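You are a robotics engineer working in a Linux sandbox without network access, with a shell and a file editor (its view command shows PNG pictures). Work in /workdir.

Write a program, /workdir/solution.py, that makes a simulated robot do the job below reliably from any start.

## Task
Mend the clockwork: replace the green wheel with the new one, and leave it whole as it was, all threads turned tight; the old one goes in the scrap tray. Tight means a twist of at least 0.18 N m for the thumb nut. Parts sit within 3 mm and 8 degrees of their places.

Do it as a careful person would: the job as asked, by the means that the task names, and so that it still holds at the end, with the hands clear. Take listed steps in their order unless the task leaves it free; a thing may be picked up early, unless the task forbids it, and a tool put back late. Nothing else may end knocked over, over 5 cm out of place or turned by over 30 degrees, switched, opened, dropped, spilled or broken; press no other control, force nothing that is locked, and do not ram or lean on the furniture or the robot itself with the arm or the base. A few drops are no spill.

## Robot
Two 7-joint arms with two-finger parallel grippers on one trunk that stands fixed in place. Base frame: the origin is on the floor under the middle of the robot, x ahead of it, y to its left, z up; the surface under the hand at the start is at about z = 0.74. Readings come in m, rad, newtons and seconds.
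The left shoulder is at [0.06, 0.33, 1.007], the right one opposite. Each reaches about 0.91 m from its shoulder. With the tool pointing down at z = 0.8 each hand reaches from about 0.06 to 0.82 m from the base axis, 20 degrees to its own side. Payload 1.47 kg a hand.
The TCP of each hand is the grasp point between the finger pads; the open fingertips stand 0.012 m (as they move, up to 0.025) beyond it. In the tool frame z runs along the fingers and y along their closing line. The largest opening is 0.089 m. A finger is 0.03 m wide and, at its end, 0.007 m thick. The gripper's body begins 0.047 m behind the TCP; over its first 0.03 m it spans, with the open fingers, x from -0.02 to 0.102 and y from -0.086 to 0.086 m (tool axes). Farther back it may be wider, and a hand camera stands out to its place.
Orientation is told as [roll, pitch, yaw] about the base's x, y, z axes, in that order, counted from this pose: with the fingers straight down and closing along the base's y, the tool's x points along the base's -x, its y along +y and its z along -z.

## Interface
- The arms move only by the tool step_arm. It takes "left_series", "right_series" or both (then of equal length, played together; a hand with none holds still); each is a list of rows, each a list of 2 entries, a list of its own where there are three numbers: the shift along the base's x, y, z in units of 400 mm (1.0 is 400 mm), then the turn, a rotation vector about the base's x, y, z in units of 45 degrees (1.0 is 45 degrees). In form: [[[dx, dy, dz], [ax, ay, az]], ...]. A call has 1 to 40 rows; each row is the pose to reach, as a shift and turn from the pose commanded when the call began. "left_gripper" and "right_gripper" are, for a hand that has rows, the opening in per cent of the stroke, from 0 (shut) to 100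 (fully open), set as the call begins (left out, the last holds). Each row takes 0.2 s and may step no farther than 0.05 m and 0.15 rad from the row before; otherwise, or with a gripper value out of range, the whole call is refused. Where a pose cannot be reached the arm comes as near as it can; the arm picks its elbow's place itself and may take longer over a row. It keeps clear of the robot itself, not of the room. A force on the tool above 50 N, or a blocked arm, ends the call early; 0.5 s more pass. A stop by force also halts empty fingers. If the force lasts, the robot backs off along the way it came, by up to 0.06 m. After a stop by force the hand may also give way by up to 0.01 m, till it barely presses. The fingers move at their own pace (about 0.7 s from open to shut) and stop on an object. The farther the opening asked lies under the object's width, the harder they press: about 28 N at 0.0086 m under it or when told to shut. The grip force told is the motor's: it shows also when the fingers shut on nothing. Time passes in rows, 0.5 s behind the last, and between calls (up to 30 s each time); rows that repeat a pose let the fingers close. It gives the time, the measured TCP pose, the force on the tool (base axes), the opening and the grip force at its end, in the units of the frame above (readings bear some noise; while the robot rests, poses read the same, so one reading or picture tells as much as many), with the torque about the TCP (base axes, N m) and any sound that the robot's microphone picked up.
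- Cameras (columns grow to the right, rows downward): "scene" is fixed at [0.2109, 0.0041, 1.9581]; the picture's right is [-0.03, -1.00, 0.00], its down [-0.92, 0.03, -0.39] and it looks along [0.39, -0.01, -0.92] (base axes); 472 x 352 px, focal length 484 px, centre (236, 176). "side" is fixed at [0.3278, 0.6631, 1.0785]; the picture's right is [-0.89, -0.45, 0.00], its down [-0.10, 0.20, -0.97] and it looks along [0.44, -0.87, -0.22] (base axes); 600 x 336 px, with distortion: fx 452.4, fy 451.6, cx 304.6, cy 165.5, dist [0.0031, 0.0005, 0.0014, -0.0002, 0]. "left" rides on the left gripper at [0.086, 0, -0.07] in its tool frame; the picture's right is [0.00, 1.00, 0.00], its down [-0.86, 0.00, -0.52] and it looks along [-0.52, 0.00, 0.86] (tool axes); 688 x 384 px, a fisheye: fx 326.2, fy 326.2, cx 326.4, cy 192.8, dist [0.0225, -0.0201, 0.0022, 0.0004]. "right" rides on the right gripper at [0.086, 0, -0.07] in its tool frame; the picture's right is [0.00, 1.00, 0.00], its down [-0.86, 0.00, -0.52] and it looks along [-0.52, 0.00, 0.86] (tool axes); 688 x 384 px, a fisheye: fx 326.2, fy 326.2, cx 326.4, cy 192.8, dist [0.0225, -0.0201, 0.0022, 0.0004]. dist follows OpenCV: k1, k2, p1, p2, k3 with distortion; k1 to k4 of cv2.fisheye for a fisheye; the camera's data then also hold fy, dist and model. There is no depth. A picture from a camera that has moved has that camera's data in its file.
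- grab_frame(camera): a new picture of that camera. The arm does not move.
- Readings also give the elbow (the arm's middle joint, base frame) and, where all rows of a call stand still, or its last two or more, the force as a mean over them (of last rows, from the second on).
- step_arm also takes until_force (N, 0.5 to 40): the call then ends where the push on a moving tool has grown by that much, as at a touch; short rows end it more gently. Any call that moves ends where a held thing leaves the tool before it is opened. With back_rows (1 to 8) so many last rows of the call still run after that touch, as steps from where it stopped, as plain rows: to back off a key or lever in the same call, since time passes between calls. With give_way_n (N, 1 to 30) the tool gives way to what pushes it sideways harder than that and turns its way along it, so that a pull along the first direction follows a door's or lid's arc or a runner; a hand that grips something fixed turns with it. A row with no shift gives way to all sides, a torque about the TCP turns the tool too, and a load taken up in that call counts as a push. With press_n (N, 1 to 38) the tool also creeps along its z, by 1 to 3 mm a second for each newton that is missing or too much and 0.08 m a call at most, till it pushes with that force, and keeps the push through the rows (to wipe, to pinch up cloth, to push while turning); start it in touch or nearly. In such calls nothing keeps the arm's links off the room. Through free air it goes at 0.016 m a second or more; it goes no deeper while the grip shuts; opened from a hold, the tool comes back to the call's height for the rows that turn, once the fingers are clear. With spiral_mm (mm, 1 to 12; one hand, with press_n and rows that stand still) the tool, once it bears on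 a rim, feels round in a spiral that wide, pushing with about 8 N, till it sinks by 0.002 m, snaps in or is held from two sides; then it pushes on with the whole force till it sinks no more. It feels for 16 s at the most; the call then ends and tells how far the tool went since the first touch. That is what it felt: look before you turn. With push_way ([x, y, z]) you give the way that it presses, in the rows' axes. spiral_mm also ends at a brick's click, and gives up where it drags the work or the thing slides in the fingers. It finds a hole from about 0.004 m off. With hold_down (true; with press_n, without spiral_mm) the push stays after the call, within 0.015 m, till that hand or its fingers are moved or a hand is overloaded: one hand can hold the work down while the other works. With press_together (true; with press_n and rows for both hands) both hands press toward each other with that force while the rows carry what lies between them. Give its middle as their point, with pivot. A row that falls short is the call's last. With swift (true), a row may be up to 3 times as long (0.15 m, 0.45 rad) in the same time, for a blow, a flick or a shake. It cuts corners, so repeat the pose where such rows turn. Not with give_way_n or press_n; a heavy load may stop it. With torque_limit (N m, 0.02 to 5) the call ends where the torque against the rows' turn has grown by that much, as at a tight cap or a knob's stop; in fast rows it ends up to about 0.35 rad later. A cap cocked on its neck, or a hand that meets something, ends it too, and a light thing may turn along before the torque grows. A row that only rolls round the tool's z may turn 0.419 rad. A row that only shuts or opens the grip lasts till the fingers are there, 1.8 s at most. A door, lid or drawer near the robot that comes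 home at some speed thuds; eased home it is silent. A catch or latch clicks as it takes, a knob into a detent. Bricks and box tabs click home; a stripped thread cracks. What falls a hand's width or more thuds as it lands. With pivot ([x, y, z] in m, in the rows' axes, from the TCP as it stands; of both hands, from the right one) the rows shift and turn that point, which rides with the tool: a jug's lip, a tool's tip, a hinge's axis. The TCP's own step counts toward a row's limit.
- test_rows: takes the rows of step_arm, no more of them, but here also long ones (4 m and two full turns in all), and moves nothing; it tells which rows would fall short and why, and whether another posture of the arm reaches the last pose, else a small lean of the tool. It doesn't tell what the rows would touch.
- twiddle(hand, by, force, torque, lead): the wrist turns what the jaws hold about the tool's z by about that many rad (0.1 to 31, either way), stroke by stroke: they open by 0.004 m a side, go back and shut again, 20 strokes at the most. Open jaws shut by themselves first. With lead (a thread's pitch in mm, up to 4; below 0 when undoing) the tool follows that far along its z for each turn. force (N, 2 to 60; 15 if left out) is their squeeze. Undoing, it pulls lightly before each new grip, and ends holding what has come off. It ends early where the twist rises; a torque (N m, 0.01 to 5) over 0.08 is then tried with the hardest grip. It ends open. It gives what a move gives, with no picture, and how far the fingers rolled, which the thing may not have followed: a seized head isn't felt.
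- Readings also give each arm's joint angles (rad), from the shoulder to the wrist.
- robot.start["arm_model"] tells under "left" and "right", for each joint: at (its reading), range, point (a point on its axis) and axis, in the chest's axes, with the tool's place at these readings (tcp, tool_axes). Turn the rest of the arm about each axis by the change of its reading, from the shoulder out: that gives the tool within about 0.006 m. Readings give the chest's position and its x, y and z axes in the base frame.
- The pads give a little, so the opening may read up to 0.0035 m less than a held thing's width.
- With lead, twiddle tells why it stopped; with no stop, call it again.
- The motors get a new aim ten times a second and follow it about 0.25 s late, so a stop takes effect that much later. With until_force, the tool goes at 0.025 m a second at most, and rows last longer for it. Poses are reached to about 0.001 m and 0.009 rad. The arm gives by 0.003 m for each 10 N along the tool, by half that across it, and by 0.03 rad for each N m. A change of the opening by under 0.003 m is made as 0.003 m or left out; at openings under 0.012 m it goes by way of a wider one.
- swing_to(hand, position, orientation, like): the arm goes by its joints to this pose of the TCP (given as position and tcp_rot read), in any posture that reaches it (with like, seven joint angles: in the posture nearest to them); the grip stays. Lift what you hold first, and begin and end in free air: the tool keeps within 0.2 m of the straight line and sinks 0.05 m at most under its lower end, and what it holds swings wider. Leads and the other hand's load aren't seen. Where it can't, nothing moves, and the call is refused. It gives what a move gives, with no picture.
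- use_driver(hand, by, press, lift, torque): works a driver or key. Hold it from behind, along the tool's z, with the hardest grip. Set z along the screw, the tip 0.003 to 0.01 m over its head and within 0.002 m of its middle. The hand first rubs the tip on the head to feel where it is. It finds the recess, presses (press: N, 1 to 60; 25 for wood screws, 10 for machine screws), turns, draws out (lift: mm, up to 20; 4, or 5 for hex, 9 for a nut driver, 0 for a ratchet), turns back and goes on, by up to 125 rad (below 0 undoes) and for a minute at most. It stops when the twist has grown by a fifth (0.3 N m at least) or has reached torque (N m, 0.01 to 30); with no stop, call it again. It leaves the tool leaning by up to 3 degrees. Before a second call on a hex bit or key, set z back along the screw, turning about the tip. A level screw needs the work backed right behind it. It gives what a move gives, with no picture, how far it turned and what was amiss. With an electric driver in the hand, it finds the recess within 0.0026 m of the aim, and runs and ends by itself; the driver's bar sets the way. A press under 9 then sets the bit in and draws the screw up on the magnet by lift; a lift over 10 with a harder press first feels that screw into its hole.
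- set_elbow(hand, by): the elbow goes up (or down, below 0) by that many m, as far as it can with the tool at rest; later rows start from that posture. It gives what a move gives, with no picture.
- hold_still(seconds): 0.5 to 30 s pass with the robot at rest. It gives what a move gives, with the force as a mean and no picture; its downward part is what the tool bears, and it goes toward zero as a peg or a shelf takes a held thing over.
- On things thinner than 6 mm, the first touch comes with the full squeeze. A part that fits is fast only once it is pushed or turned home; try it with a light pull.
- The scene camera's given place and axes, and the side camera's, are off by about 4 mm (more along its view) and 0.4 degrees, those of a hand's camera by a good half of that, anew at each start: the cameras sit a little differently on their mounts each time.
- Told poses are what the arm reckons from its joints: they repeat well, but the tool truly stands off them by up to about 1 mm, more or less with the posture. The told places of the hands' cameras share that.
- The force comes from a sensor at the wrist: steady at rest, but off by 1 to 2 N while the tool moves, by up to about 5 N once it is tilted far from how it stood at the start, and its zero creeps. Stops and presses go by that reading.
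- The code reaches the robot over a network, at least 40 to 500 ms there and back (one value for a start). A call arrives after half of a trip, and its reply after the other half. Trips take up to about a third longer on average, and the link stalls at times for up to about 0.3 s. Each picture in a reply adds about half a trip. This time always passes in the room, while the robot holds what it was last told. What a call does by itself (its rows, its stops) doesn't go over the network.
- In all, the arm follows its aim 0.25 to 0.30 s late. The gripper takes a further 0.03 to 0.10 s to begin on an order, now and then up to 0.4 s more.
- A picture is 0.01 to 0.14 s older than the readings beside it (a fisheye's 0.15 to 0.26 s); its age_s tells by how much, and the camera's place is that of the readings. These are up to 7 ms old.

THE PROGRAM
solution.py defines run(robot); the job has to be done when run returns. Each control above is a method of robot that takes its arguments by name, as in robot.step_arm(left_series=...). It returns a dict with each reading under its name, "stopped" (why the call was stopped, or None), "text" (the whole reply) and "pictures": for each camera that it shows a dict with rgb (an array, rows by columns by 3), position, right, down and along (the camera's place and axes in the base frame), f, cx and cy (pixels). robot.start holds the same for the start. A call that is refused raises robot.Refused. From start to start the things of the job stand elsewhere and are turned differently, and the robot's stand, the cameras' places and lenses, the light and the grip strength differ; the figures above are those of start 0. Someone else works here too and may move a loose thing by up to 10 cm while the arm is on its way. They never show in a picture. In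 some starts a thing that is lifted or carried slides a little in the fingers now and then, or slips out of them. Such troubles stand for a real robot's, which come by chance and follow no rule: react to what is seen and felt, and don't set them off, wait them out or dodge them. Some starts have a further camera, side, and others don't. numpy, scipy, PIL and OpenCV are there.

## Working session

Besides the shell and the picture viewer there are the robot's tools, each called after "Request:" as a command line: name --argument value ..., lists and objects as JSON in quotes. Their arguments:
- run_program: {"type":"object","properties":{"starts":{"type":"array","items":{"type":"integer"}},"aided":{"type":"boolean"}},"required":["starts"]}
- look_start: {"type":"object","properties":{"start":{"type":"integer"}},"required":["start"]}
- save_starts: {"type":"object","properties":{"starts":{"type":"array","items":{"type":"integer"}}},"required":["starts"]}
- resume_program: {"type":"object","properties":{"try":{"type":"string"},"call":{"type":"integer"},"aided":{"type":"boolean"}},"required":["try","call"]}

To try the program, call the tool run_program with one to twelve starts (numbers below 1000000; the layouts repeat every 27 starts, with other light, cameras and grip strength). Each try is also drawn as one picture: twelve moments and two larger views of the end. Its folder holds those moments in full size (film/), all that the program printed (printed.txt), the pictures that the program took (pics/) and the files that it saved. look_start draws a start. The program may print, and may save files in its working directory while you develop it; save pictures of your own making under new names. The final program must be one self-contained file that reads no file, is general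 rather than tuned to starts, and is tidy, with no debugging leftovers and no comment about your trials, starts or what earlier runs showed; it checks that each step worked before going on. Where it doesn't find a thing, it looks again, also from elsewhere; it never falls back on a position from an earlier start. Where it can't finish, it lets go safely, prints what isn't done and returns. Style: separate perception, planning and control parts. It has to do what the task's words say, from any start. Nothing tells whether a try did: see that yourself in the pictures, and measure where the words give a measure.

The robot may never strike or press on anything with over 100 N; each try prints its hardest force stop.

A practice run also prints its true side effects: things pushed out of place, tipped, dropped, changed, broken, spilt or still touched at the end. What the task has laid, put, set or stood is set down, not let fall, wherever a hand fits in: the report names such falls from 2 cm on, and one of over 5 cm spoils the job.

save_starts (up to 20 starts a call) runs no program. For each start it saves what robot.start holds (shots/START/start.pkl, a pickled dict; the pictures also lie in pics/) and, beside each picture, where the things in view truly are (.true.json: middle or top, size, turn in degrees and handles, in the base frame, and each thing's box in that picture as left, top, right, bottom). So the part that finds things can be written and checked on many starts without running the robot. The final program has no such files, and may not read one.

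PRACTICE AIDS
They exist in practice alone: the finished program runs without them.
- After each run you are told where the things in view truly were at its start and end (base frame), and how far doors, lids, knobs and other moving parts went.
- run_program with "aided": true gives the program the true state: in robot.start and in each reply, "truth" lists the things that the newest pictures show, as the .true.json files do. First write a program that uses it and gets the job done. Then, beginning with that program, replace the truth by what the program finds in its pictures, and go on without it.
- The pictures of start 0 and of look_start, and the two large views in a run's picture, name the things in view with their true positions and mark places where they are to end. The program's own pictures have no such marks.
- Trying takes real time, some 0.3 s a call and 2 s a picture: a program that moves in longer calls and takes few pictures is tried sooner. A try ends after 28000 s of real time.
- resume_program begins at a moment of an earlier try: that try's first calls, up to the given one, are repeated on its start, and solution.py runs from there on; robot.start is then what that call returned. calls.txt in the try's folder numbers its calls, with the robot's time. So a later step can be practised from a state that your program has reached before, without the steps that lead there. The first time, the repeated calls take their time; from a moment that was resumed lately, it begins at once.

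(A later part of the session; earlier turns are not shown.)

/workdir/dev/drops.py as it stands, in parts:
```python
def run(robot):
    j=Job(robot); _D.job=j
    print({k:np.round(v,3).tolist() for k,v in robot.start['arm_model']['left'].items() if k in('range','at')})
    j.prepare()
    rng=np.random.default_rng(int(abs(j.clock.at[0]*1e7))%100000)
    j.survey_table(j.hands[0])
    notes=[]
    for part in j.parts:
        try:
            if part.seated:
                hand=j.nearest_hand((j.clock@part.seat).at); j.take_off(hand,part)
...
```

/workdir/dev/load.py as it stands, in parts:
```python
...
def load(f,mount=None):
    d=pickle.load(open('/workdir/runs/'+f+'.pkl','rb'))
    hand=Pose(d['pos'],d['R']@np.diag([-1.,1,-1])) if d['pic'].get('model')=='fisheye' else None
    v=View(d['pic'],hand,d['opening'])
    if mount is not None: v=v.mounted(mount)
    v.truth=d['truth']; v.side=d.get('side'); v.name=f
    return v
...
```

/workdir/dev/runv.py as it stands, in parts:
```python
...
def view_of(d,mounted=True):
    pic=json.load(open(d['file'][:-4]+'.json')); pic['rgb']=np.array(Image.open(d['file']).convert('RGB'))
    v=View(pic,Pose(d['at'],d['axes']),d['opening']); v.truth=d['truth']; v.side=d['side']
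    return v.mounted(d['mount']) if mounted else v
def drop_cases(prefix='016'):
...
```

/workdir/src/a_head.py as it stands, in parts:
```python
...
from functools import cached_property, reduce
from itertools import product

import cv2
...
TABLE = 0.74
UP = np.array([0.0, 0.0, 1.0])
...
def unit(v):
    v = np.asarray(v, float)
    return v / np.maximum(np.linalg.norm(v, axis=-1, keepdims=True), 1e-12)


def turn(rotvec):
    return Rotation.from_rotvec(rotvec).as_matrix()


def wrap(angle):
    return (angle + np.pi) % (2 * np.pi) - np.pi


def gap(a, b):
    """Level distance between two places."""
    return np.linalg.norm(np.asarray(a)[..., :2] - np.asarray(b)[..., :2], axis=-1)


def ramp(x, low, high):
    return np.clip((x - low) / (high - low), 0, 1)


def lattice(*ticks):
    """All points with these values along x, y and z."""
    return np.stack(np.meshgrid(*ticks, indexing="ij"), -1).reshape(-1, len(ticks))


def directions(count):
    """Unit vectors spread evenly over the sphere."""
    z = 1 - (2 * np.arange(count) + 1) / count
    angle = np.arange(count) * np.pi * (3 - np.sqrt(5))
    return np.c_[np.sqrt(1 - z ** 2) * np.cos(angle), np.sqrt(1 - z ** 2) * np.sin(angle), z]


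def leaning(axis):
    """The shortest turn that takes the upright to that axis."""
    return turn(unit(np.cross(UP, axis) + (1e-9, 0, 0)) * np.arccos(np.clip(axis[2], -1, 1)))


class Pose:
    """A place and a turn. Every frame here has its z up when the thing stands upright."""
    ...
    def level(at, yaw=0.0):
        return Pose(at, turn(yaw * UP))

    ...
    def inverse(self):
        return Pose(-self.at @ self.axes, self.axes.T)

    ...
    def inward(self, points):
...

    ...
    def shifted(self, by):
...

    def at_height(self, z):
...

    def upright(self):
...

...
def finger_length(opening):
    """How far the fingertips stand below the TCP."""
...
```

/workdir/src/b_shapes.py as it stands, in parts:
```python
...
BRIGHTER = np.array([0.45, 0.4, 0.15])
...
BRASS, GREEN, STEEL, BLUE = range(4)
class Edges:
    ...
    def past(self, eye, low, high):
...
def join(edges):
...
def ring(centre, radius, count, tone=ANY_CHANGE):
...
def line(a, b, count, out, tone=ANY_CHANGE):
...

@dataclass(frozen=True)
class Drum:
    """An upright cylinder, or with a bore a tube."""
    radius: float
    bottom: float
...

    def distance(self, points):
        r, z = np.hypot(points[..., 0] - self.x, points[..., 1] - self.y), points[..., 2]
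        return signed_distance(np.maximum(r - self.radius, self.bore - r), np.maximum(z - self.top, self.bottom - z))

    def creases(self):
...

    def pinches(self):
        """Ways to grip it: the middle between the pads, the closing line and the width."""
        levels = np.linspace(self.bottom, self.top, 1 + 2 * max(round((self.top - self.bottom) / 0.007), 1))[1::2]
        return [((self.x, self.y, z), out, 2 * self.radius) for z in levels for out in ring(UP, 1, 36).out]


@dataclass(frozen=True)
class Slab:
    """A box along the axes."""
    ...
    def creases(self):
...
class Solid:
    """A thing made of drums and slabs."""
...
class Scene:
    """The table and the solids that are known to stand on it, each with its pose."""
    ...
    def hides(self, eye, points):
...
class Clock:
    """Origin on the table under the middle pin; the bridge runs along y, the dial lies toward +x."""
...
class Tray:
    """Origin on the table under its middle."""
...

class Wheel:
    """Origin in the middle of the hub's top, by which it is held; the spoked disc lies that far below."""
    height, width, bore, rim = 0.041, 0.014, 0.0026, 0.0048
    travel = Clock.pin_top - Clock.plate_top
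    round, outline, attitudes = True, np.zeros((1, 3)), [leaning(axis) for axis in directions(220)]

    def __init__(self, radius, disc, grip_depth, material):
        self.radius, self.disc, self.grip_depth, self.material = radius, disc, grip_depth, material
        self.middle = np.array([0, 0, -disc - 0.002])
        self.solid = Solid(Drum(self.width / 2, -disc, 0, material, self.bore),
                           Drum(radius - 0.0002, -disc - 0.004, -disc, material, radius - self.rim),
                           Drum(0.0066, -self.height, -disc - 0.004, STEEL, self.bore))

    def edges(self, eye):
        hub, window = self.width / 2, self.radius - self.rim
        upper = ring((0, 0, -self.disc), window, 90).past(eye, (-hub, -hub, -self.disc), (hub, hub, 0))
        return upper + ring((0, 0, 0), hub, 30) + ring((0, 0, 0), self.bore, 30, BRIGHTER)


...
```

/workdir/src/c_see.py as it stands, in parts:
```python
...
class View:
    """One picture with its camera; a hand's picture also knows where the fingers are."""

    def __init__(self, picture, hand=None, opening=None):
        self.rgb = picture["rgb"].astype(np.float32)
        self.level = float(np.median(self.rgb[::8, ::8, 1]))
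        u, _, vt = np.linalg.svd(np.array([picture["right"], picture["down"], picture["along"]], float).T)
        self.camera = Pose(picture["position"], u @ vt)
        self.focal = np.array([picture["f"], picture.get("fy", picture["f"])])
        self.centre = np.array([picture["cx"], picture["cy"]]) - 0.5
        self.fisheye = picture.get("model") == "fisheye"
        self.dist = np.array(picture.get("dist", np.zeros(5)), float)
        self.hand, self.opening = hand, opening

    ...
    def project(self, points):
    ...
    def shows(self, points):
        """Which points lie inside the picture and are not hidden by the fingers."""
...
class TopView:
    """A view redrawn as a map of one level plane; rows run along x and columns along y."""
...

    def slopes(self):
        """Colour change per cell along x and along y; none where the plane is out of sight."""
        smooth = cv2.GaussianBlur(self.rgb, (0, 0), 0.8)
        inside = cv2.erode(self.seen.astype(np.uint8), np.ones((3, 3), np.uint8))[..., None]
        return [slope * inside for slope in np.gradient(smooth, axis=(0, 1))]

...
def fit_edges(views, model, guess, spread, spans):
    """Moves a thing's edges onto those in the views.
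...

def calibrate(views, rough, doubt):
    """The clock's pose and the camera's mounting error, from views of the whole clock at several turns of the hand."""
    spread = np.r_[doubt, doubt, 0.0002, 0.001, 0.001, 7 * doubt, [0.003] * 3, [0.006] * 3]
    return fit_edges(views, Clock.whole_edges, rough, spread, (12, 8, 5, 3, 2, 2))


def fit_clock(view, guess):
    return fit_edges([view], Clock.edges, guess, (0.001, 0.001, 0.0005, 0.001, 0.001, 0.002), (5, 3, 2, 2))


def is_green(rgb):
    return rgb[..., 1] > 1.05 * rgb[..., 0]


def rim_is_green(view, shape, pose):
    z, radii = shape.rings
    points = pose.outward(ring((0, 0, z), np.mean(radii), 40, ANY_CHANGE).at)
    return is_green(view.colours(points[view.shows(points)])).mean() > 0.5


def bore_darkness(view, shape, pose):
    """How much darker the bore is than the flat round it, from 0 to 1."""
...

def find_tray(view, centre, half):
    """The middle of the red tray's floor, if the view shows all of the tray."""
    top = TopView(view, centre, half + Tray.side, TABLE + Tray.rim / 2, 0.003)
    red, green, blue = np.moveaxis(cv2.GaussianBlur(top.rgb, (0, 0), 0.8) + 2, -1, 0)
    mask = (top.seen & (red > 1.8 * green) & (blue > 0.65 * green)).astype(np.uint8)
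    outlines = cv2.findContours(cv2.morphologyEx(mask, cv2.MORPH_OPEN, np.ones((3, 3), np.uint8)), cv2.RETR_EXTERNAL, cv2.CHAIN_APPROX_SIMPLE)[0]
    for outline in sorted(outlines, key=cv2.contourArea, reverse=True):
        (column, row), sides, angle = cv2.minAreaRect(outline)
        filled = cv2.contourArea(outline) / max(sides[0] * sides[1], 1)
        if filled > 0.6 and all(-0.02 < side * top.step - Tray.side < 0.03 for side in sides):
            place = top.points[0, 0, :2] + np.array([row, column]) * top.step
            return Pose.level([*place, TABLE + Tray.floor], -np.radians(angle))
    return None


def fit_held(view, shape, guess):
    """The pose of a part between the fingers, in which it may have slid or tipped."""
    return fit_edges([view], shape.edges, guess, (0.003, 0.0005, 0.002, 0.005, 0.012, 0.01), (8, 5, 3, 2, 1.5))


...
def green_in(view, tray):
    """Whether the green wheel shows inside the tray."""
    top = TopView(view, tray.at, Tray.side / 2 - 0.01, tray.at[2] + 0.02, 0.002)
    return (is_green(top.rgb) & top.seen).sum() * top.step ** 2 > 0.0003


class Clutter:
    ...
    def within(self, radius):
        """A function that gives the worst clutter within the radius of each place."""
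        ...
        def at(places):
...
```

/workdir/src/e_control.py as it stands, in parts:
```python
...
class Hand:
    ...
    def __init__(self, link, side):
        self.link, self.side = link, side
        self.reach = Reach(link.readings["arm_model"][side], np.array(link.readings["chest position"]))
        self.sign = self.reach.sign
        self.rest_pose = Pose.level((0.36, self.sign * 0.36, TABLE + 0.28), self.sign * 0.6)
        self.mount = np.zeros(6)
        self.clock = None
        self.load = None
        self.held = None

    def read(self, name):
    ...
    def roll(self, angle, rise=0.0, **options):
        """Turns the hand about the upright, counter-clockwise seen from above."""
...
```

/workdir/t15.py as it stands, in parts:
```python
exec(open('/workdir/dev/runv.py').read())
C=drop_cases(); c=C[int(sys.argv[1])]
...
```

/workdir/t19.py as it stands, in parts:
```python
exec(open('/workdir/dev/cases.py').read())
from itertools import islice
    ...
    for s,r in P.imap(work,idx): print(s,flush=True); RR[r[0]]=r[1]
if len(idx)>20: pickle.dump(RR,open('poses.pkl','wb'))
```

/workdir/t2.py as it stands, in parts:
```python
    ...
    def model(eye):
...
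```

View /workdir/m1.png

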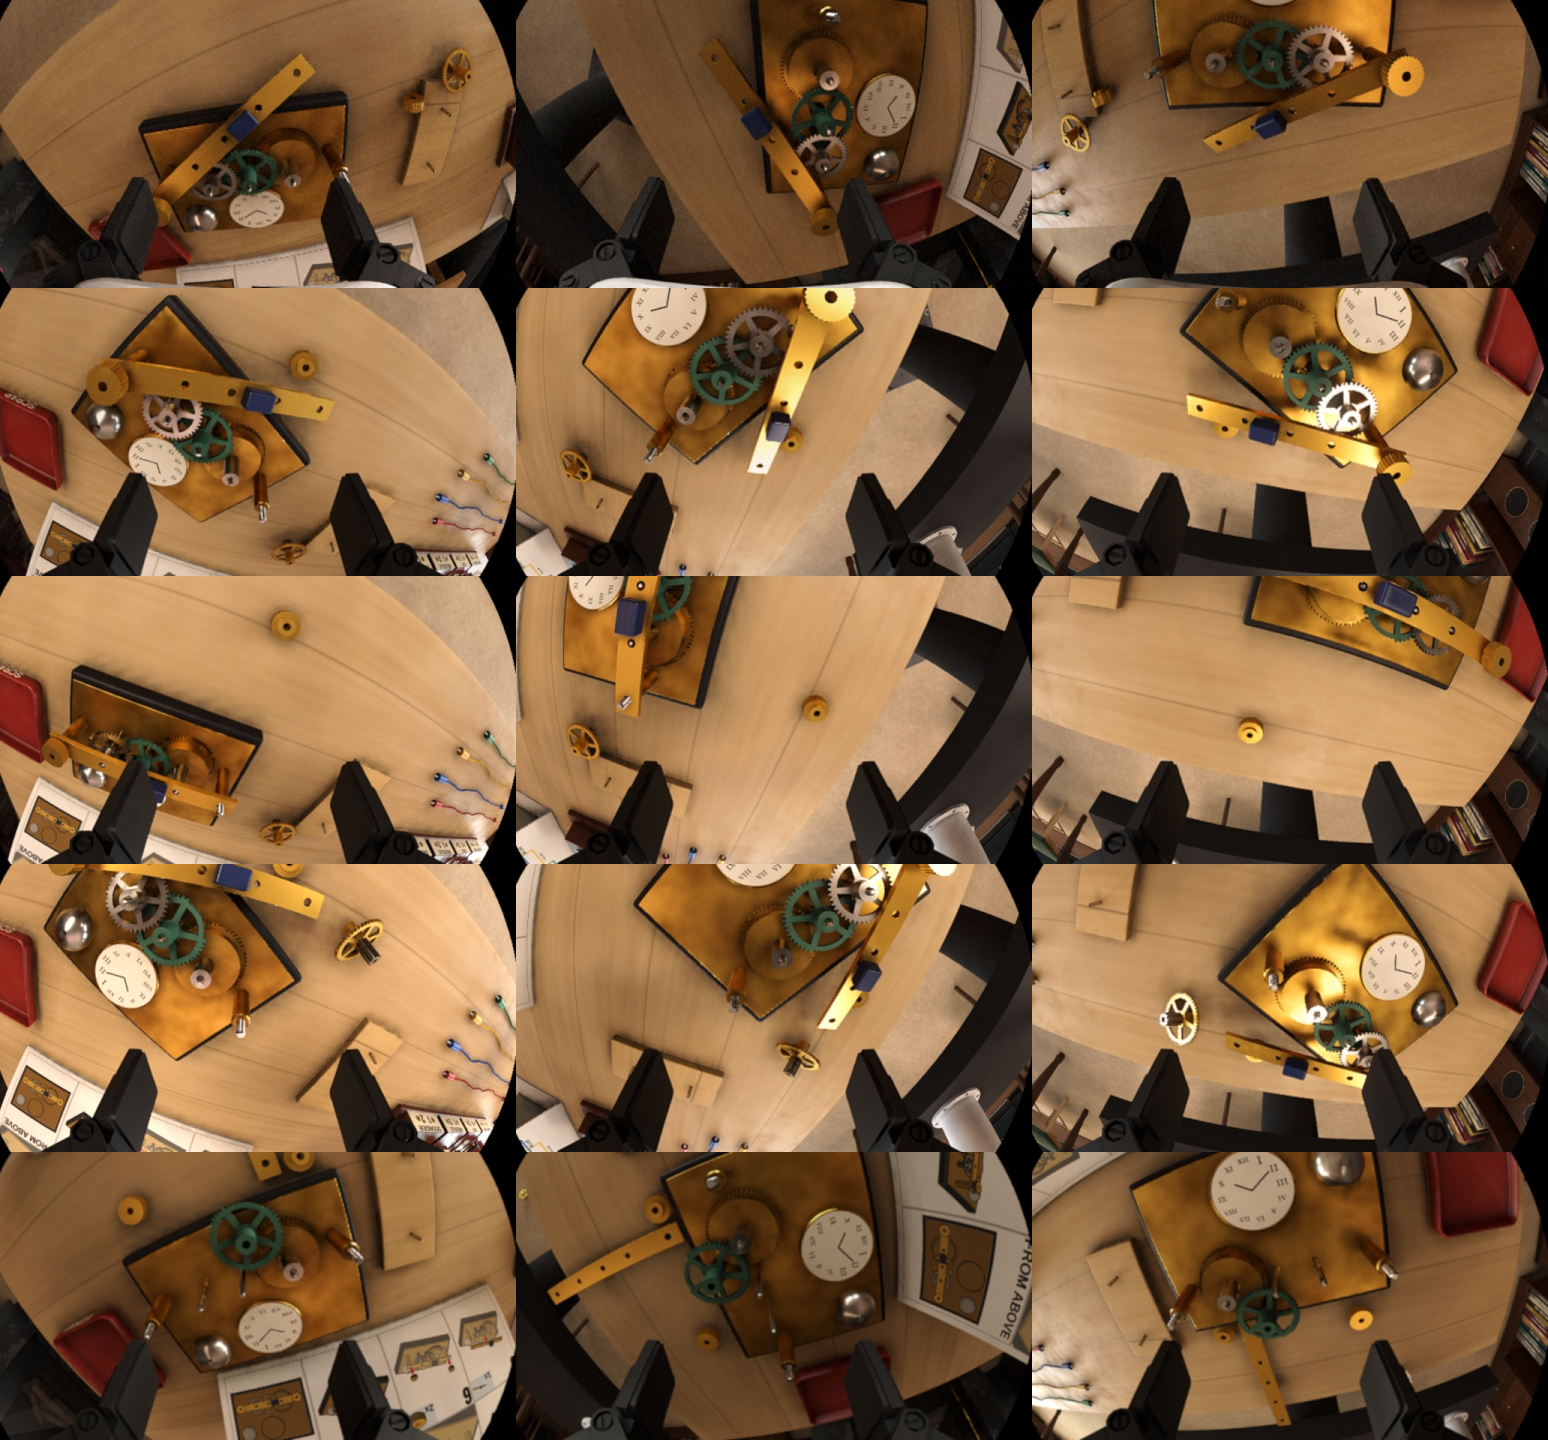

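```bash
cd /workdir; python3 - <<'E'
import re
s=open('src/a_head.py').read()
s=s.replace("from itertools import product\n","from itertools import islice, product\n")
s=s.replace('''def leaning(axis):''','''def angle_between(axes, other):
    return Rotation.from_matrix(axes @ other.T).magnitude()


def leaning(axis):''')
open('src/a_head.py','w').write(s)

s=open('src/b_shapes.py').read()
s=s.replace('''
    def pinches(self):
        """Ways to grip it: the middle between the pads, the closing line and the width."""
        levels = np.linspace(self.bottom, self.top, 1 + 2 * max(round((self.top - self.bottom) / 0.007), 1))[1::2]
        return [((self.x, self.y, z), out, 2 * self.radius) for z in levels for out in ring(UP, 1, 36).out]
''','')
s=s.replace('''    def distance(self, points):
        return np.min([points[..., 2] - TABLE] + [solid.distance(pose.inward(points)) for solid, pose in self.things], axis=0)
''','''    def room(self, points):
        """The distance from the things alone."""
        return np.min([solid.distance(pose.inward(points)) for solid, pose in self.things], axis=0)

    def distance(self, points):
        return np.minimum(self.room(points), points[..., 2] - TABLE)
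''')
i=s.index('class Wheel:')
s=s[:i]+'''def pinches_round(width, *levels):
    return [((0, 0, z), way, width) for z in levels for way in ring(UP, 1, 36).out]


def pinches_along(way, width, *middles):
    return [(middle, sign * np.array(way), width) for middle in middles for sign in (1, -1)]


class Shape:
    """What is known of a kind of part. Its origin is in the middle of its top.

    width, grip_depth: its usual grip from above. travel: how far it slides down its pin.
    pinches: all ways to grip it, each as the middle between the pads, the closing line and the width.
    tipping: the tilts past which it falls into its next way of lying. telling: the least score of a true sighting.
    """
    round, outline = True, np.zeros((1, 3))
    attitudes = [leaning(axis) for axis in directions(220)]


class Wheel(Shape):
    """A hub, a spoked disc that far below the hub's top, and a pinion."""
    height, width, bore, rim = 0.041, 0.014, 0.0026, 0.0048
    travel, tipping, telling = Clock.pin_top - Clock.plate_top, (0.31, 1.55, 2.8), 0.52

    def __init__(self, radius, disc, grip_depth, material):
        self.radius, self.disc, self.grip_depth, self.material = radius, disc, grip_depth, material
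        self.middle = np.array([0, 0, -disc - 0.002])
        self.solid = Solid(Drum(self.width / 2, -disc, 0, material, self.bore),
                           Drum(radius - 0.0002, -disc - 0.004, -disc, material, radius - self.rim),
                           Drum(0.0066, -self.height, -disc - 0.004, STEEL, self.bore))
        self.pinches = (pinches_round(self.width, -0.004) + pinches_round(2 * radius - 0.001, self.middle[2])
                        + pinches_round(0.013, 0.005 - self.height))

    def edges(self, eye):
        hub, window = self.width / 2, self.radius - self.rim
        upper = ring((0, 0, -self.disc), window, 90).past(eye, (-hub, -hub, -self.disc), (hub, hub, 0))
        return upper + ring((0, 0, 0), hub, 30) + ring((0, 0, 0), self.bore, 30, BRIGHTER)


class Nut(Shape):
    """A knurled head over a short collar."""
    radius, height, width, bore, grip_depth, material = 0.013, 0.015, 0.0255, 0.003, 0.0118, BRASS
    pitch, thread, travel = 0.001, 0.006, Clock.stud_top - Clock.bridge_top
    middle, tipping, telling = np.array([0, 0, -0.0055]), (1.15, 2.05), 0.7
    solid = Solid(Drum(0.0126, -0.011, 0, BRASS, bore), Drum(0.007, -height, -0.011, BRASS, bore))
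    pinches = pinches_round(width, -0.003, -0.008) + pinches_along(UP, height, (0, 0, -height / 2))

    @classmethod
    def edges(cls, eye):
        return ring((0, 0, 0), 0.0126, 50) + ring((0, 0, 0), cls.bore, 30, BRIGHTER)


class Bridge(Shape):
    """A long strip under a blue block, by which it is held; x runs toward the nearer end."""
    radius, height, width, grip_depth, travel, material = 0.012, 0.018, 0.015, 0.011, 0.016, BLUE
    block, plate, ends, half_width = 0.019, -0.013, (-0.113, 0.075), 0.01
    round, outline = False, np.linspace((ends[0], 0, 0), (ends[1], 0, 0), 11)
    middle, tipping, telling = np.array([0, 0, -0.0065]), (1.1, 2.6), 0.6
    attitudes = Rotation.from_euler("xyz", lattice((0, 103, 180, -103), range(-24, 25, 8), range(0, 360, 6)), degrees=True).as_matrix()
    solid = Solid(Slab((-0.011, -width / 2, plate), (0.011, width / 2, 0), BLUE),
                  Slab((ends[0], -half_width, -height), (ends[1], half_width, plate)))
    pinches = (pinches_along((0, 1, 0), width, (0, 0, -0.005)) + pinches_along((1, 0, 0), 0.022, (0, 0, -0.004))
               + pinches_along((0, 1, 0), 2 * half_width, *lattice((-0.045, -0.018, 0.015), [0], [-0.0155]))
               + pinches_along(UP, height + plate, *lattice((-0.05, -0.03, 0.03), [0], [-0.0155])))

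    @classmethod
    def edges(cls, eye):
        (far, near), w, z = cls.ends, cls.half_width, cls.plate
        edges = [line((far + 0.004, side * w, z), (near - 0.004, side * w, z), 45, (0, side, 0)) for side in (1, -1)]
        edges += [line((x, -0.008, z), (x, 0.008, z), 10, (np.sign(x), 0, 0)) for x in cls.ends]
        edges += [ring((y - cls.block, 0, z), 0.0029, 16)
                  for y in (-Clock.stud, Clock.steel_pin, Clock.middle_pin, Clock.barrel_pin, Clock.stud)]
        return join(edges).past(eye, (-0.011, -0.008, z), (0.011, 0.008, 0))


BRASS_WHEEL = Wheel(radius=0.026, disc=0.017, grip_depth=0.012, material=BRASS)
GREEN_WHEEL = Wheel(radius=0.026, disc=0.017, grip_depth=0.012, material=GREEN)
STEEL_WHEEL = Wheel(radius=0.023, disc=0.011, grip_depth=0.0088, material=STEEL)
STAND_TOP = 0.012


'''
open('src/b_shapes.py','w').write(s)

s=open('src/c_see.py').read()
s=s.replace('''    """One picture with its camera; a hand's picture also knows where the fingers are."""

    def __init__(self, picture, hand=None, opening=None):''','''    """One picture with its camera; a hand's picture also knows where the fingers are and how the table's wood looks."""

    def __init__(self, picture, hand=None, opening=None, wood=None):''').replace("self.hand, self.opening = hand, opening","self.hand, self.opening, self.wood = hand, opening, wood")
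i=s.index("\n    def slopes(self):"); j=s.index("\n\n@dataclass\nclass Fit")
s=s[:i]+s[j:]
i=s.index("def calibrate("); j=s.index("def find_tray(")
s=s[:i]+'''def calibrate(views, rough, doubt):
    """The clock's pose and the camera's mounting error, from views of the whole clock at several turns of the hand."""
    spread = np.r_[doubt, doubt, 0.0002, 0.001, 0.001, 7 * doubt, [0.003] * 3, [0.006] * 3]
    return fit_edges(views, Clock.whole_edges, rough, spread, (12, 8, 5, 3, 2, 2))


def refit_clock(views, rough, doubt):
    """The pose of the clock, whole or not, from views of a camera that is already calibrated."""
    return fit_edges(views, Clock.edges, rough, (doubt, doubt, 0.0002, 0.001, 0.001, 7 * doubt), (12, 8, 5, 3, 2, 2))


def fit_clock(view, guess):
    return fit_edges([view], Clock.edges, guess, (0.001, 0.001, 0.0005, 0.001, 0.001, 0.002), (5, 3, 2, 2))


def wood_colour(views, centre):
    tops = [TopView(view, centre, 0.22, TABLE, 0.006) for view in views]
    return np.median(np.vstack([top.rgb[top.seen] / top.level for top in tops]), axis=0)


'''+s[j:]
s=s.replace('''"""The middle of the red tray's floor, if the view shows all of the tray."""''','''"""The pose of the red tray, if the view shows all of it."""''').replace("Pose.level([*place, TABLE + Tray.floor], -np.radians(angle))","Pose.level([*place, TABLE], -np.radians(angle))")
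s=s.replace('''def fit_held(view, shape, guess):
    """The pose of a part between the fingers, in which it may have slid or tipped."""
''','''def fit_standing(view, shape, guess):
    """The pose of an upright part that stands within a few millimetres of the guess."""
    return fit_edges([view], shape.edges, guess, (0.002, 0.002, 0.0002, 0, 0, 0 if shape.round else 0.03), (7, 4, 2, 1.5))


def fit_lying(views, shape, guess):
    """The pose of a part in any attitude."""
    spread = (0.002, 0.002, 0.002, 0.1, 0.1, 0 if shape.round else 0.1)
    return fit_edges(views, shape.solid.edges, guess, spread, (4, 3, 2, 1.5) if shape.round else (12, 8, 5, 3, 2))


def fit_held(view, shape, guess):
    """The pose of a part in its usual grip, in which it may have slid or tipped."""
''')
s=s.replace('''tray.at[2] + 0.02, 0.002)
    return (is_green(top.rgb) & top.seen)''','''TABLE + 0.024, 0.002)
    return (top.seen & (top.rgb[..., 1] > 1.05 * top.rgb[..., 0]))''')
open('src/c_see.py','w').write(s)
E
cat > src/c_solid.py <<'E'
class Sight:
    """A view prepared for matching solids: which way its edges run, and which material each pixel looks like."""

    def __init__(self, view, scene):
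        self.view, self.scene = view, scene
        light = np.log(cv2.GaussianBlur(view.rgb, (0, 0), 0.8) / (view.wood * view.level) + 0.06).astype(np.float32)
        bluer, greener = light[..., 2] - light[..., :2].mean(2), light[..., 1] - light[..., 0]
        self.materials = np.stack([ramp(-bluer, 0.15, 0.45) * ramp(greener, -0.55, -0.4), ramp(greener, 0.25, 0.5),
                                   ramp(bluer, 0, 0.2) * ramp(greener, 0.45, 0.3), ramp(bluer, 0.5, 0.8)])
        layers = np.dstack([np.log(view.rgb + 0.25 * view.level), 0.7 * np.clip(bluer, -0.6, 0.6)])
        dy, dx = np.gradient(cv2.GaussianBlur(layers, (0, 0), 1.3), axis=(0, 1))
        self.energy = (dx ** 2 + dy ** 2).sum(2)
        self.normals = (((dx + 1j * dy) ** 2).sum(2) / (self.energy + 0.0012)).astype(np.complex64)

    def spots(self, points):
        """Places in the picture as complex numbers."""
        return (self.view.project(points) @ (1, 1j)).astype(np.complex64)

    def cells(self, spots):
        return (spots.imag + 0.5).astype(np.int32) * self.energy.shape[1] + (spots.real + 0.5).astype(np.int32)

    def on_edge(self, spots, along):
        return -(self.normals.take(self.cells(spots), mode="clip") * (along.conj() / (np.abs(along) + 1e-6)) ** 2).real

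    def alike(self, spots, materials):
        return 0.4 * self.materials.take(self.cells(spots) + materials * self.energy.size, mode="clip")

    def patches(self, shape, distance):
        """How much the picture round each pixel is of the part's material, with edges that no known thing explains."""
        busy = self.energy / (self.energy + 0.0012)
        for solid, pose in self.scene.things:
            known = pose.outward(solid.edges(pose.inward(self.view.camera.at)).at)
            for pixel in np.round(self.view.project(known[self.view.shows(known)])).astype(int):
                cv2.circle(busy, pixel.tolist(), 4, 0, -1)
        return cv2.GaussianBlur(self.materials[shape.material] * busy, (0, 0), shape.radius / 2 * self.view.focal[0] / distance)

    def sweep(self, shape, pose, shifts):
        """How well edges and materials agree with the picture, for the pose at each of these small shifts."""
        eye, middle = self.view.camera.at, pose.outward(shape.middle)
        edges, (core, materials) = shape.solid.edges(pose.inward(eye))[::2], shape.solid.core
        count, spots = len(edges.at), self.spots(pose.outward(np.vstack([edges.at, core])))
        along = self.spots(pose.outward(edges.at + 0.0005 * edges.along)) - spots[:count]
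        scales = (np.linalg.norm(middle - eye) / np.linalg.norm(middle + shifts - eye, axis=1)).astype(np.float32)
        spots = self.spots(middle + shifts)[:, None] + scales[:, None] * (spots - self.spots(middle))
        return self.on_edge(spots[:, :count], along).mean(1) + self.alike(spots[:, count:], materials).mean(1)

    def tally(self, shape, pose):
        """The same agreement for one pose, over what is in sight only, and the share that is in sight."""
        eye = self.view.camera.at
        edges, (core, materials) = shape.solid.edges(pose.inward(eye)), shape.solid.core
        points, core = pose.outward(edges.at), pose.outward(core)
        seen, core_seen = self.sees(points), self.sees(core)
        if not (seen.any() and core_seen.any()):
            return 0.0, 0.0
        along = self.spots(pose.outward(edges.at + 0.0005 * edges.along)) - self.spots(points)
        return self.on_edge(self.spots(points), along)[seen].mean() + self.alike(self.spots(core), materials)[core_seen].mean(), seen.mean()

    def sees(self, points):
        return self.view.shows(points) & ~self.scene.hides(self.view.camera.at, points)


@dataclass(order=True)
class Sighting:
    score: float = 0.0
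    pose: Pose = field(default=None, compare=False)


class Survey:
    """Several views of one spot, in which a part is looked for however it lies."""

    def __init__(self, views, scene, shape):
        self.views, self.scene, self.shape = views, scene, shape
        self.sights = [Sight(view, scene) for view in views]

    def find(self, centre, half):
        best = Sighting()
        for place in islice(self.likely_places(centre, half), 40 if self.shape.round else 6):
            best = max(best, self.find_at(place))
            if best.score > self.shape.telling + 0.15:
                break
        return best if best.pose is None else max(best, self.find_at(best.pose.outward(self.shape.middle)))

    def find_at(self, place):
        return max(map(self.refine, self.guesses(place)), default=Sighting())

    def refine(self, guess):
        """Fits a pose to the pictures and scores it; less where it lies inside other things or hangs in the air."""
        pose = fit_lying(self.views, self.shape, guess).pose
        agreement, share = np.array([sight.tally(self.shape, pose) for sight in self.sights]).T
        room = self.scene.distance(pose.outward(self.shape.solid.creases.at)).min()
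        doubt = 80 * max(-0.0012 - room, 0) + 20 * max(room - STAND_TOP - 0.003, 0)
        return Sighting(agreement @ share / (share.sum() + 0.4) - doubt, pose)

    def likely_places(self, centre, half):
        """Where a patch like the part shows in all pictures that can see the place, the clearest first."""
        centre = np.array([*centre[:2], TABLE])
        places = centre + lattice(*[np.arange(-half, half, 0.004)] * 2, np.arange(0.005, 0.1, 0.004))
        room = self.scene.distance(places)
        places = places[(room > 0.003) & (room < self.shape.radius + STAND_TOP + 0.004)]
        total, count = 0, 0
        for sight in self.sights:
            patches = sight.patches(self.shape, np.linalg.norm(sight.view.camera.at - centre))
            seen = sight.view.shows(places)
            total, count = total + seen * np.log(patches.take(sight.cells(sight.spots(places)), mode="clip") + 0.01), count + seen
        promise = (count >= 2) * np.exp(total / np.maximum(count, 1)) * np.minimum(count, 3) / 3
        while promise.max() > 0.025:
            place = places[promise.argmax()]
            promise[np.abs(places - place).max(1) < 0.009] = 0
            yield place

    def guesses(self, place):
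        """The poses with their middle near a place that agree best with the pictures, in different attitudes."""
        shape = self.shape
        shares = [sight.sees(place + 0.8 * shape.radius * directions(20)).mean() for sight in self.sights]
        witnesses = [(sight, share) for sight, share in zip(self.sights, shares) if share > 0.3]
        if len(witnesses) < 2:
            return []
        shifts = lattice(*[np.linspace(-0.0066, 0.0066, 7 if shape.round else 4)] * 3)
        poses = [Pose(place, axes) @ Pose(-shape.middle) for axes in shape.attitudes]
        scores = np.array([sum(share * sight.sweep(shape, pose, shifts) for sight, share in witnesses) for pose in poses])
        found = []
        for k in np.argsort(-scores.max(1)):
            like = sum(poses[k].axes[:, 2] @ pose.axes[:, 2] > 0.85 for pose in found)
            if len(found) < 6 and like < (1 if shape.round else 2):
                found.append(poses[k].shifted(shifts[scores[k].argmax()]))
        return found


def still_there(view, scene, shape, seen, expected):
    """Whether a pose that was fitted to one view bears out the expected one."""
    agreement, share = Sight(view, scene).tally(shape, seen)
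    shift = np.linalg.norm(seen.outward(shape.middle) - expected.outward(shape.middle))
    return share < 0.15 or (agreement > shape.telling - 0.1 and shift < 0.004)


E
cat > src/d_plan.py <<'E'
# ======================================================================== planning

CARRY_HEIGHT = TABLE + Clock.nut_top + 0.007
ENOUGH_SLACK = 0.015
FINGER_ROOM = 0.006


@dataclass(eq=False)
class Part:
    """A part of the job: its seat in the clock's frame, where it was last seen, and how things stand with it."""
    name: str
    shape: Shape
    seat: Pose
    pose: Pose = None
    seated: bool = True
    lost: bool = False
    standing: bool = False
    trapped: bool = False
    done: bool = False
    failed_grasps: list = field(default_factory=list)


def list_parts():
    hub = Clock.plate_top + Wheel.height
    block = Pose.level((0, Bridge.block, Clock.bridge_top - Bridge.plate), np.pi / 2)
    return (Part("left thumb nut", Nut, Pose((0, Clock.stud, Clock.nut_top))),
            Part("right thumb nut", Nut, Pose((0, -Clock.stud, Clock.nut_top))),
            Part("bridge", Bridge, block),
            Part("steel wheel", STEEL_WHEEL, Pose((0, Clock.steel_pin, hub))),
            Part("green wheel", GREEN_WHEEL, Pose((0, Clock.middle_pin, hub))),
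            Part("new wheel", BRASS_WHEEL, Pose((0, Clock.middle_pin, hub)), seated=False, lost=True))


def is_on(seat, shape, pose):
    """Whether a part in this pose is over its pin or studs."""
    axis = np.vstack([shape.outline, (0, 0, -shape.height)])
    return gap(seat.outward(axis), pose.outward(axis)).max() < 0.004 and pose.tilt < 0.3 and pose.at[2] - seat.at[2] < shape.travel


def standing_pose(shape, pose):
    """The exact pose of a part that stands upright on a level floor, else None."""
    for floor in (0, Tray.floor, STAND_TOP, Clock.plate_top):
        if pose.tilt < (0.15 if shape.round else 0.06) and abs(pose.at[2] - shape.height - TABLE - floor) < 0.002:
            return pose.upright().at_height(TABLE + floor + shape.height)
    return None


class Reach:
    """What one arm can reach, from the lengths of its links."""

    def __init__(self, model, chest):
        shoulder, _, _, elbow, wrist, _, _ = np.array(model["point"])
        offset = wrist - model["tcp"]
        tool_z = np.array(model["tool_axes"])[2]
        self.shoulder = shoulder + chest
        self.length = np.linalg.norm(elbow - shoulder) + np.linalg.norm(wrist - elbow)
        self.wrist_back = abs(offset @ tool_z)
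        self.wrist_aside = np.linalg.norm(np.cross(offset, tool_z))
        self.sign = np.sign(self.shoulder[1])

    def slack(self, hand):
        """How much farther the arm could stretch with the hand in this pose."""
        x, y, z = hand.inward(self.shoulder).T
        return self.length - np.hypot(np.hypot(x, y) - self.wrist_aside, z - self.wrist_back)

    def slack_over(self, place):
        return self.slack(Pose(place * (1, 1, 0) + (TABLE + 0.15) * UP))

    def outward(self, place):
        return unit((place - self.shoulder) * (1, 1, 0))

    def strain(self, hand):
        """How awkward the hand's turn is for the wrist: from 0 to 1 as a rule, endless past the end of its roll."""
        swing = (self.sign * hand.yaw) % (2 * np.pi)
        askew = (1 + self.outward(hand.at) @ unit(hand.axes[:, 2] * (1, 1, 0))) / 2
        return 0.03 * abs(swing - np.pi / 2) + askew * (0.5 * hand.tilt + 8 * max(hand.tilt - 0.55, 0)) if 0.25 < swing < 5.6 else np.inf

    def drawn_in(self, hand):
        """The pose, moved toward the shoulder as far as it takes to reach it."""
        while self.slack(hand) < ENOUGH_SLACK and gap(hand.at, self.shoulder) > 0.3:
            hand = hand.shifted(-0.005 * self.outward(hand.at))
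        return hand

    def vantage(self, place, height, swing):
        """A pose from which the hand's camera, at that height over the table, looks down on the place."""
        axes = turn(self.sign * swing * UP)
        ahead = 0.086 - 0.33 * height
        return self.drawn_in(Pose([*(place + ahead * axes[:, 0])[:2], TABLE + height - 0.07], axes))


@dataclass(eq=False)
class Grasp:
    """The hand's pose on something of that width; on the way there, the fingers are open by room on each side."""
    hand: Pose
    width: float
    room: float = FINGER_ROOM

    FINGER = np.vstack([lattice(np.linspace(-0.015, 0.015, 9), np.linspace(0, thickness, 3), levels)
                        for thickness, levels in ((0.007, (0, 0.004, 0.008)), (0.015, np.arange(0.012, 0.034, 0.005)),
                                                  (0.04, (0.036, 0.046, 0.058)))])
    BODY = np.vstack([lattice(np.linspace(-0.02, 0.02, 5), np.linspace(-0.086, 0.086, 17), [0.047]),
                      lattice(np.linspace(-0.102, -0.03, 8), np.linspace(-0.035, 0.035, 8), [0.047])]
                     + [ring(z * UP, 0.05, 24).at for z in np.arange(0.09, 0.22, 0.025)])

    def fingers(self, room, points=FINGER):
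        finger = points + (0, self.width / 2 + room, -finger_length(self.width))
        return self.hand.outward(np.vstack([finger, finger * (1, -1, 1)]))

    def corners(self):
        """The points of the gripper that come lowest, however it leans."""
        body = [(x, side * y, 0.043) for x, y in ((0.024, 0.09), (-0.024, 0.09), (-0.106, 0.039)) for side in (1, -1)]
        return np.vstack([self.fingers(0, lattice((-0.015, 0.015), (0, 0.007 + self.room), [0])), self.hand.outward(body)])

    def clearance(self, scene, way):
        """The least distance from the gripper to the things, here and as it backs out along that way."""
        path = np.array([0, 0.01, 0.025, 0.045, 0.07])[:, None, None] * way
        return min(scene.room(self.fingers(self.room) + path).min(), scene.room(self.hand.outward(self.BODY) + path).min() - 0.005)


def cheapest(options, extra):
    """Of pairs of cost and option, the best once an extra cost is added that is slow to work out. Gives such a pair."""
    best = (np.inf, None)
    for cost, option in sorted(options, key=lambda pair: pair[0]):
        if cost >= best[0]:
            break
        best = min(best, (cost + extra(option), option), key=lambda pair: pair[0])
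    return best


def grip_for(shape, pose, yaw):
    """The hand's pose, at that yaw, for the usual grip on an upright part."""
    return Pose.level(pose.at + (finger_length(shape.width) - shape.grip_depth) * UP, yaw)


def facing(shape, pose, yaw):
    """The upright pose of a part; a round one has no yaw of its own and takes the one given."""
    return Pose.level(pose.at, yaw if shape.round else pose.yaw)


def plan_grip(reach, shape, pose, scene):
    """The hand's pose for the usual grip on a standing part, clear of other things; None where there is no room."""
    def cramped(hand):
        room = Grasp(hand, shape.width).clearance(scene, UP)
        return 60 * max(0.015 - room, 0) if room > 0.001 else np.inf

    yaws = np.radians(np.arange(0, 360, 10)) if shape.round else pose.yaw + np.array([0, np.pi])
    hands = [grip_for(shape, pose, yaw) for yaw in yaws]
    return cheapest([(reach.strain(hand), hand) for hand in hands], cramped)[1]


def leaning_ups(pitches, rolls):
    """The upright as a hand sees it that leans by these angles; a pitch below 0 raises its camera."""
    return np.stack([np.sin(pitches) * np.cos(rolls), np.sin(rolls), np.cos(pitches) * np.cos(rolls)], -1)


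def plan_righting(shape, held, grasp):
    """How the hand should lean to set its load down as near to upright as can be: the cost, and the upright in its frame."""
    x, y, z = axis = held.axes[:, 2]
    pitches, rolls = lattice(np.radians(np.arange(-55, 31, 5)), np.radians(np.arange(-24, 25, 8))).T
    ups = leaning_ups(np.r_[np.clip(np.arctan2(x, z), pitches[0], pitches[-1]), pitches],
                      np.r_[np.clip(np.arcsin(np.clip(y, -1, 1)), rolls[0], rolls[-1]), rolls])
    tilt = np.arccos(np.clip(ups @ axis, -1, 1))
    points = np.vstack([held.outward(shape.solid.creases.at[::4]), grasp.hand.inward(grasp.corners())])
    fall = ups @ held.outward(shape.middle) - (ups @ points.T).min(1) - shape.radius
    cost = (sum(ramp(tilt, limit - 0.22, limit - 0.04) for limit in shape.tipping)
            + 0.5 * tilt + 0.25 * np.arccos(ups[:, 2]) + 70 * np.maximum(fall - 0.001, 0))
    return cost.min(), ups[cost.argmin()]


def grasps_on(shape, pose):
    """All grasps on a part with the hand no more than a little aslant, each with the cost of its being insecure."""
    for middle, way, width in shape.pinches:
        y = pose.axes @ way
        if abs(y[2]) > 0.55:
            continue
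        x = unit(np.cross(y, UP))
        for pitch in np.radians(np.arange(-32, 33, 8)):
            axes = np.c_[x, y, np.cross(x, y)] @ turn((0, pitch, 0))
            for aside, depth in product((0, 0.004, -0.004, 0.008, -0.008, 0.012, -0.012), (0.0025, 0.005, 0.008)):
                hand = Pose(pose.outward(middle) - axes @ (aside, 0, depth - finger_length(width)), axes)
                yield 2500 * aside ** 2 + 16000 * (0.008 - depth) ** 2 + 0.5 * abs(y[2]), Grasp(hand, width)


def plan_rescue(reach, part, scene):
    """The cost and the grasp by which a fallen or hemmed-in part is best picked up and brought nearer to standing."""
    shape, pose = part.shape, part.pose

    def risk(grasp):
        if shape.solid.distance(pose.inward(grasp.fingers(0.002))).min() < 0.001:
            return np.inf
        room = min(grasp.clearance(scene, grasp.hand.axes[:, 2]), grasp.corners()[:, 2].min() - TABLE + 0.001)
        return 250 * max(0.004 - room, 0) if room > 0.0003 else np.inf

    options = []
    for cost, grasp in grasps_on(shape, pose):
        hand = grasp.hand
        if grasp.corners()[:, 2].min() > TABLE + 0.0005 and reach.slack(backed_off(hand)) > 0.005:
            cost += reach.strain(hand) + plan_righting(shape, hand.inverse() @ pose, grasp)[0]
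            cost += sum(0.8 for failed in part.failed_grasps
                        if np.linalg.norm(failed.at - hand.at) < 0.012 and angle_between(failed.axes, hand.axes) < 0.45)
            options += [(cost, grasp), (cost + 0.25, Grasp(hand, grasp.width, 0.003))]
    if not options:
        return np.inf, None
    tips = lattice((-0.015, 0, 0.015), (0, 0.007), (0, 0.03))
    free = scene.room(np.array([grasp.fingers(grasp.room, tips) for _, grasp in options])).min(1) > 0
    return cheapest([option for option, is_free in zip(options, free) if is_free], risk)


def backed_off(hand):
    """The pose, drawn back along the fingers until they are above everything on the table."""
    return hand.shifted(hand.axes[:, 2] * max(CARRY_HEIGHT + 0.03 - hand.at[2], 0.04) / hand.axes[2, 2])


def plan_exit(shape, pose, grasp, scene):
    """The way along which a grasped part comes free most easily."""
    points = np.vstack([pose.outward(shape.solid.creases.at), grasp.fingers(0)])
    steps = np.array([0.006, 0.012, 0.02, 0.03])[:, None, None]
    ways = [UP, grasp.hand.axes[:, 2]] + [unit(out + rise * UP) for rise in (1.5, 0.3) for out in ring(UP, 1, 12).out]
    return max(ways, key=lambda way: min(scene.room(points + steps * way).min(), 0.001) + 0.001 * way[2])


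def plan_parking(hold, near, clock, reaches, clutter, scene):
    """The hand's pose for setting its load on bare table in front of the clock: close to a place, in easy reach of these arms."""
    shape, reach = hold.part.shape, reaches[0]
    grasp = Grasp(Pose(), hold.width)
    up = plan_righting(shape, hold.pose, grasp)[1]
    height = -(np.vstack([hold.pose.outward(shape.solid.creases.at), grasp.corners()]) @ up).min()
    spots = clock.outward(lattice(np.arange(-0.17, -0.095, 0.01), np.arange(-0.24, 0.241, 0.015), [0.01]))
    clutter_at, options = clutter.within(shape.radius + 0.018), []
    for yaw in near.yaw + np.radians(np.arange(0, 360, 15)):
        axes = turn(yaw * UP) @ leaning(up).T
        offsets = (Pose(axes=axes) @ hold.pose).outward(shape.outline + shape.middle) * (1, 1, 0)
        places = (spots - offsets.mean(0)) * (1, 1, 0) + (TABLE + height) * UP
        points = spots[:, None] + offsets - offsets.mean(0)
        slack = np.min([other.slack_over(spots) for other in reaches] + [reach.slack(Pose(places + 0.1 * UP, axes))], axis=0)
        cost = (gap(spots, near.at) + 10 * np.maximum(clutter_at(points).max(0) - 0.035, 0) + 30 * np.maximum(0.03 - slack, 0)
                + 20 * np.maximum(0.04 + shape.radius - scene.room(points).min(1), 0) + 0.01 * abs(wrap(yaw - near.yaw))
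                + 3 * np.maximum(-0.15 - clock.inward(points)[..., 0].min(1), 0))
        for k in np.argsort(cost)[:40]:
            hand = Pose(places[k], axes)
            options.append((cost[k] + 0.3 * reach.strain(hand), hand))
    return cheapest(options, lambda hand: 60 * max(0.012 - min(Grasp(hand, hold.width).clearance(scene, way)
                                                                for way in (UP, hand.axes[:, 2])), 0))[1]


def plan_scrapping(reach, tray, shape, yaw):
    """The old wheel's pose in the tray; at the end of the arm's reach, on the near side and leaning a little."""
    outward = reach.outward(tray.at)
    for inset, lean in ((0, 0), (0.012, 0), (0.012, 0.07), (0.012, 0.14), (0.018, 0.22), (0.022, 0.32)):
        foot = Pose(tray.at + Tray.floor * UP - inset * outward, turn(lean * np.cross(outward, UP)))
        pose = foot @ Pose.level((0, 0, shape.height), yaw)
        if reach.slack(pose.shifted(0.06 * UP)) > ENOUGH_SLACK:
            break
    return pose


def search_pattern(step):
    """Level offsets to try a part at: the aim itself twice, then a ring round it."""
    return np.vstack([np.zeros((2, 3)), ring((0, 0, 0), step, 6).at[[0, 3, 1, 4, 2, 5]]])


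E
cat > dev/cases.py <<'E'
exec(open('/workdir/dev/runv.py').read())
import time
from multiprocessing import Pool
C=drop_cases(); ORDER=[p.name for p in list_parts()]
def setup(i):
    c=C[i]; vs=[view_of(d) for d in c['ds']]; parts=list_parts(); k=ORDER.index(c['name'])
    clock=c['clock']; wood=wood_colour(vs,clock.at)
    for v in vs: v.wood=wood
    things=[(Clock.solid,clock)]+[(p.shape.solid,clock@p.seat) for p in parts[k+1:5]]
    return c,parts[k].shape,vs,Scene(things)
def centre_of(sh,p): return p.outward((0,0,-sh.height/2)) if sh.round else p.outward((-0.019,0,-0.009))
_st=pickle.load(open('/workdir/shots/0/start.pkl','rb'))
REACH=[Reach(_st['arm_model'][s],np.array(_st['chest position'])) for s in ('left','right')]
E
cat > t21.py <<'E'
exec(open('/workdir/dev/cases.py').read())
RR=pickle.load(open('poses.pkl','rb')) if os.path.exists('poses.pkl') else {}
def work(i):
    c,sh,vs,scene=setup(i); t0=time.time(); S=Survey(vs,scene,sh)
    part=[p for p in list_parts() if p.name==c['name']][0]; seat=c['clock']@part.seat
    on=max(S.refine(seat.shifted(r*UP)) for r in np.arange(0,sh.travel,0.003))
    f=S.find(c['place'],0.17)
    out='%d %s %s T%s seat %.2f %s | %.2f %.0fs'%(i,c['run'][9:],c['name'][:5],c['t'] and c['t']['tilt'],on.score,is_on(seat,sh,on.pose),f.score,time.time()-t0)
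    if f.pose is None or f.score<sh.telling: return out,None
    p=f.pose; out+=' %s %d'%(np.round(c['clock'].inward(centre_of(sh,p))*1e3).astype(int),np.degrees(p.tilt))
    if c['t']: out+=' %.0fmm'%(1e3*np.linalg.norm(centre_of(sh,p)-c['t']['centre']))
    out+=' 1v'+''.join('%d'%still_there(v,scene,sh,fit_lying([v],sh,p).pose,p) for v in vs)
    return out,(i,p.at,p.axes)
idx=[int(a) for a in sys.argv[1:]] or [i for i,c in enumerate(C) if i not in(18,19,20,21,35,36,37,38)]
R=[]
with Pool(2) as P:
    for s,r in P.imap(work,idx): print(s,flush=True); R+=[r] if r else []
if len(idx)>20: pickle.dump(R,open('poses.pkl','wb'))
E
export OMP_NUM_THREADS=1 OPENBLAS_NUM_THREADS=1; timeout 570 python3 t21.py
```

```text
0 18 left  T90 seat 0.36 True | 0.76 35s [-102   76   13] 91 1mm 1v0111
1 18 right T90 seat 0.20 True | 0.90 3s [  -7 -121   12] 90 1mm 1v1111
2 18 steel T60 seat 0.13 True | 0.59 53s [-194 -119   16] 59 1mm 1v1111
3 18 green T47 seat 0.05 True | 0.78 5s [-140  -16   19] 46 0mm 1v1111
4 18 new w T48 seat 0.24 True | 0.64 52s [-15 265  20] 48 2mm 1v1111
5 2 left  TNone seat 0.28 True | 1.08 9s [-70  65   8] 178 1v1111
6 2 right TNone seat 0.34 True | 0.95 2s [-69  64   8] 178 1v1111
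7 2 steel T0 seat 0.13 True | 0.81 4s [-21 -53  47] 0 1mm 1v1111
8 2 green T48 seat 0.05 True | 0.78 4s [-134  -18   19] 48 2mm 1v1111
9 2 new w T139 seat 0.18 True | 0.83 9s [-199  138   21] 138 1mm 1v1111
10 20 left  TNone seat 0.28 True | 0.98 5s [-68  52   8] 179 1v1111
11 20 right TNone seat 0.39 True | 0.87 2s [-106  -86   14] 90 1v1111
12 20 bridg TNone seat 0.12 True | 0.85 9s [-131    6    9] 0 1v1111
13 20 steel TNone seat 0.21 True | 0.84 4s [-122  -37   26] 0 1v1111
14 20 green TNone seat 0.07 True | 0.82 4s [-33   9  47] 0 1v1111
15 20 new w TNone seat 0.23 True | 0.70 4s [-52 126  19] 47 1v1111
16 21 left  T90 seat 0.37 True | 0.81 29s [-26 192  13] 89 0mm 1v1111
17 21 right T0 seat 1.10 True | 0.59 30s
22 22 left  T180 seat 0.31 True | 1.09 3s [-61 136   8] 179 1mm 1v1111
23 22 right T180 seat 0.38 True | 1.06 2s [ -33 -128    8] 179 1mm 1v1111
24 22 bridg T103 seat 0.16 True | 0.88 11s [-39  -7  35] 103 0mm 1v1111
25 22 steel T60 seat 0.13 True | 0.69 6s [ -8 -50  44] 61 2mm 1v1111
26 22 green T138 seat 0.05 True | 0.67 51s [ -86 -114   21] 136 2mm 1v1111
27 22 new w T48 seat 0.17 True | 0.71 4s [-205   65   19] 47 1mm 1v1111
28 23 left  TNone seat 0.23 True | 0.99 12s [-74  13   8] 179 1v1111
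29 23 right TNone seat 0.15 True | 1.12 2s [-75  12   8] 179 1v1111
30 23 bridg T0 seat 0.13 True | 0.90 10s [-125   24   10] 0 2mm 1v1111
31 23 steel T60 seat 0.06 True | 0.68 4s [-19 -52  43] 59 1mm 1v1111
32 23 green TNone seat 0.06 True | 0.80 4s [-113    6   21] 37 1v1111
33 24 left  TNone seat 0.23 True | 1.01 4s [-156   77    9] 14 1v1111
34 24 right TNone seat 0.89 True | 0.85 26s [-157   75   11] 175 1v1111
39 25 left  T137 seat 0.34 True | 0.97 21s [-26  67  40] 138 0mm 1v1111
40 25 right T180 seat 0.34 True | 1.08 2s [-89 -71   8] 179 1mm 1v1111
41 25 bridg T0 seat 0.14 True | 0.89 10s [-99 -21   9] 0 1mm 1v1111
42 25 steel T50 seat 0.16 True | 0.59 49s [-104  -25   18] 50 1mm 1v1111
43 25 green T139 seat 0.04 True | 0.76 4s [-86  43  20] 139 0mm 1v1111
44 25 new w T47 seat 0.20 True | 0.68 3s [140 122  19] 46 1mm 1v1111
45 3 left  TNone seat 0.29 True | 1.04 3s [-70  83   8] 178 1v1111
46 3 right TNone seat 0.37 True | 1.18 2s [-87 -72   8] 4 1v1111
47 3 steel TNone seat 0.18 True | 0.78 4s [-219 -123   16] 57 1v1111
48 3 green TNone seat 0.05 True | 0.81 4s [-31  15  47] 0 1v1111
49 3 new w TNone seat 0.20 True | 0.42 56s
50 5 left  T0 seat 1.11 True | 0.58 28s
51 5 right T0 seat 1.06 True | 0.63 28s
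52 5 bridg T0 seat 0.86 True | 0.86 10s [-1  0 77] 0 1mm 1v1100
53 5 steel T0 seat 0.28 True | 0.63 46s [168  63  34] 131 195mm 1v1111
54 5 green T0 seat 0.28 True | 0.32 56s
55 5 new w T47 seat 0.31 True | 0.60 55s [-93 -39  19] 46 1mm 1v1111
```

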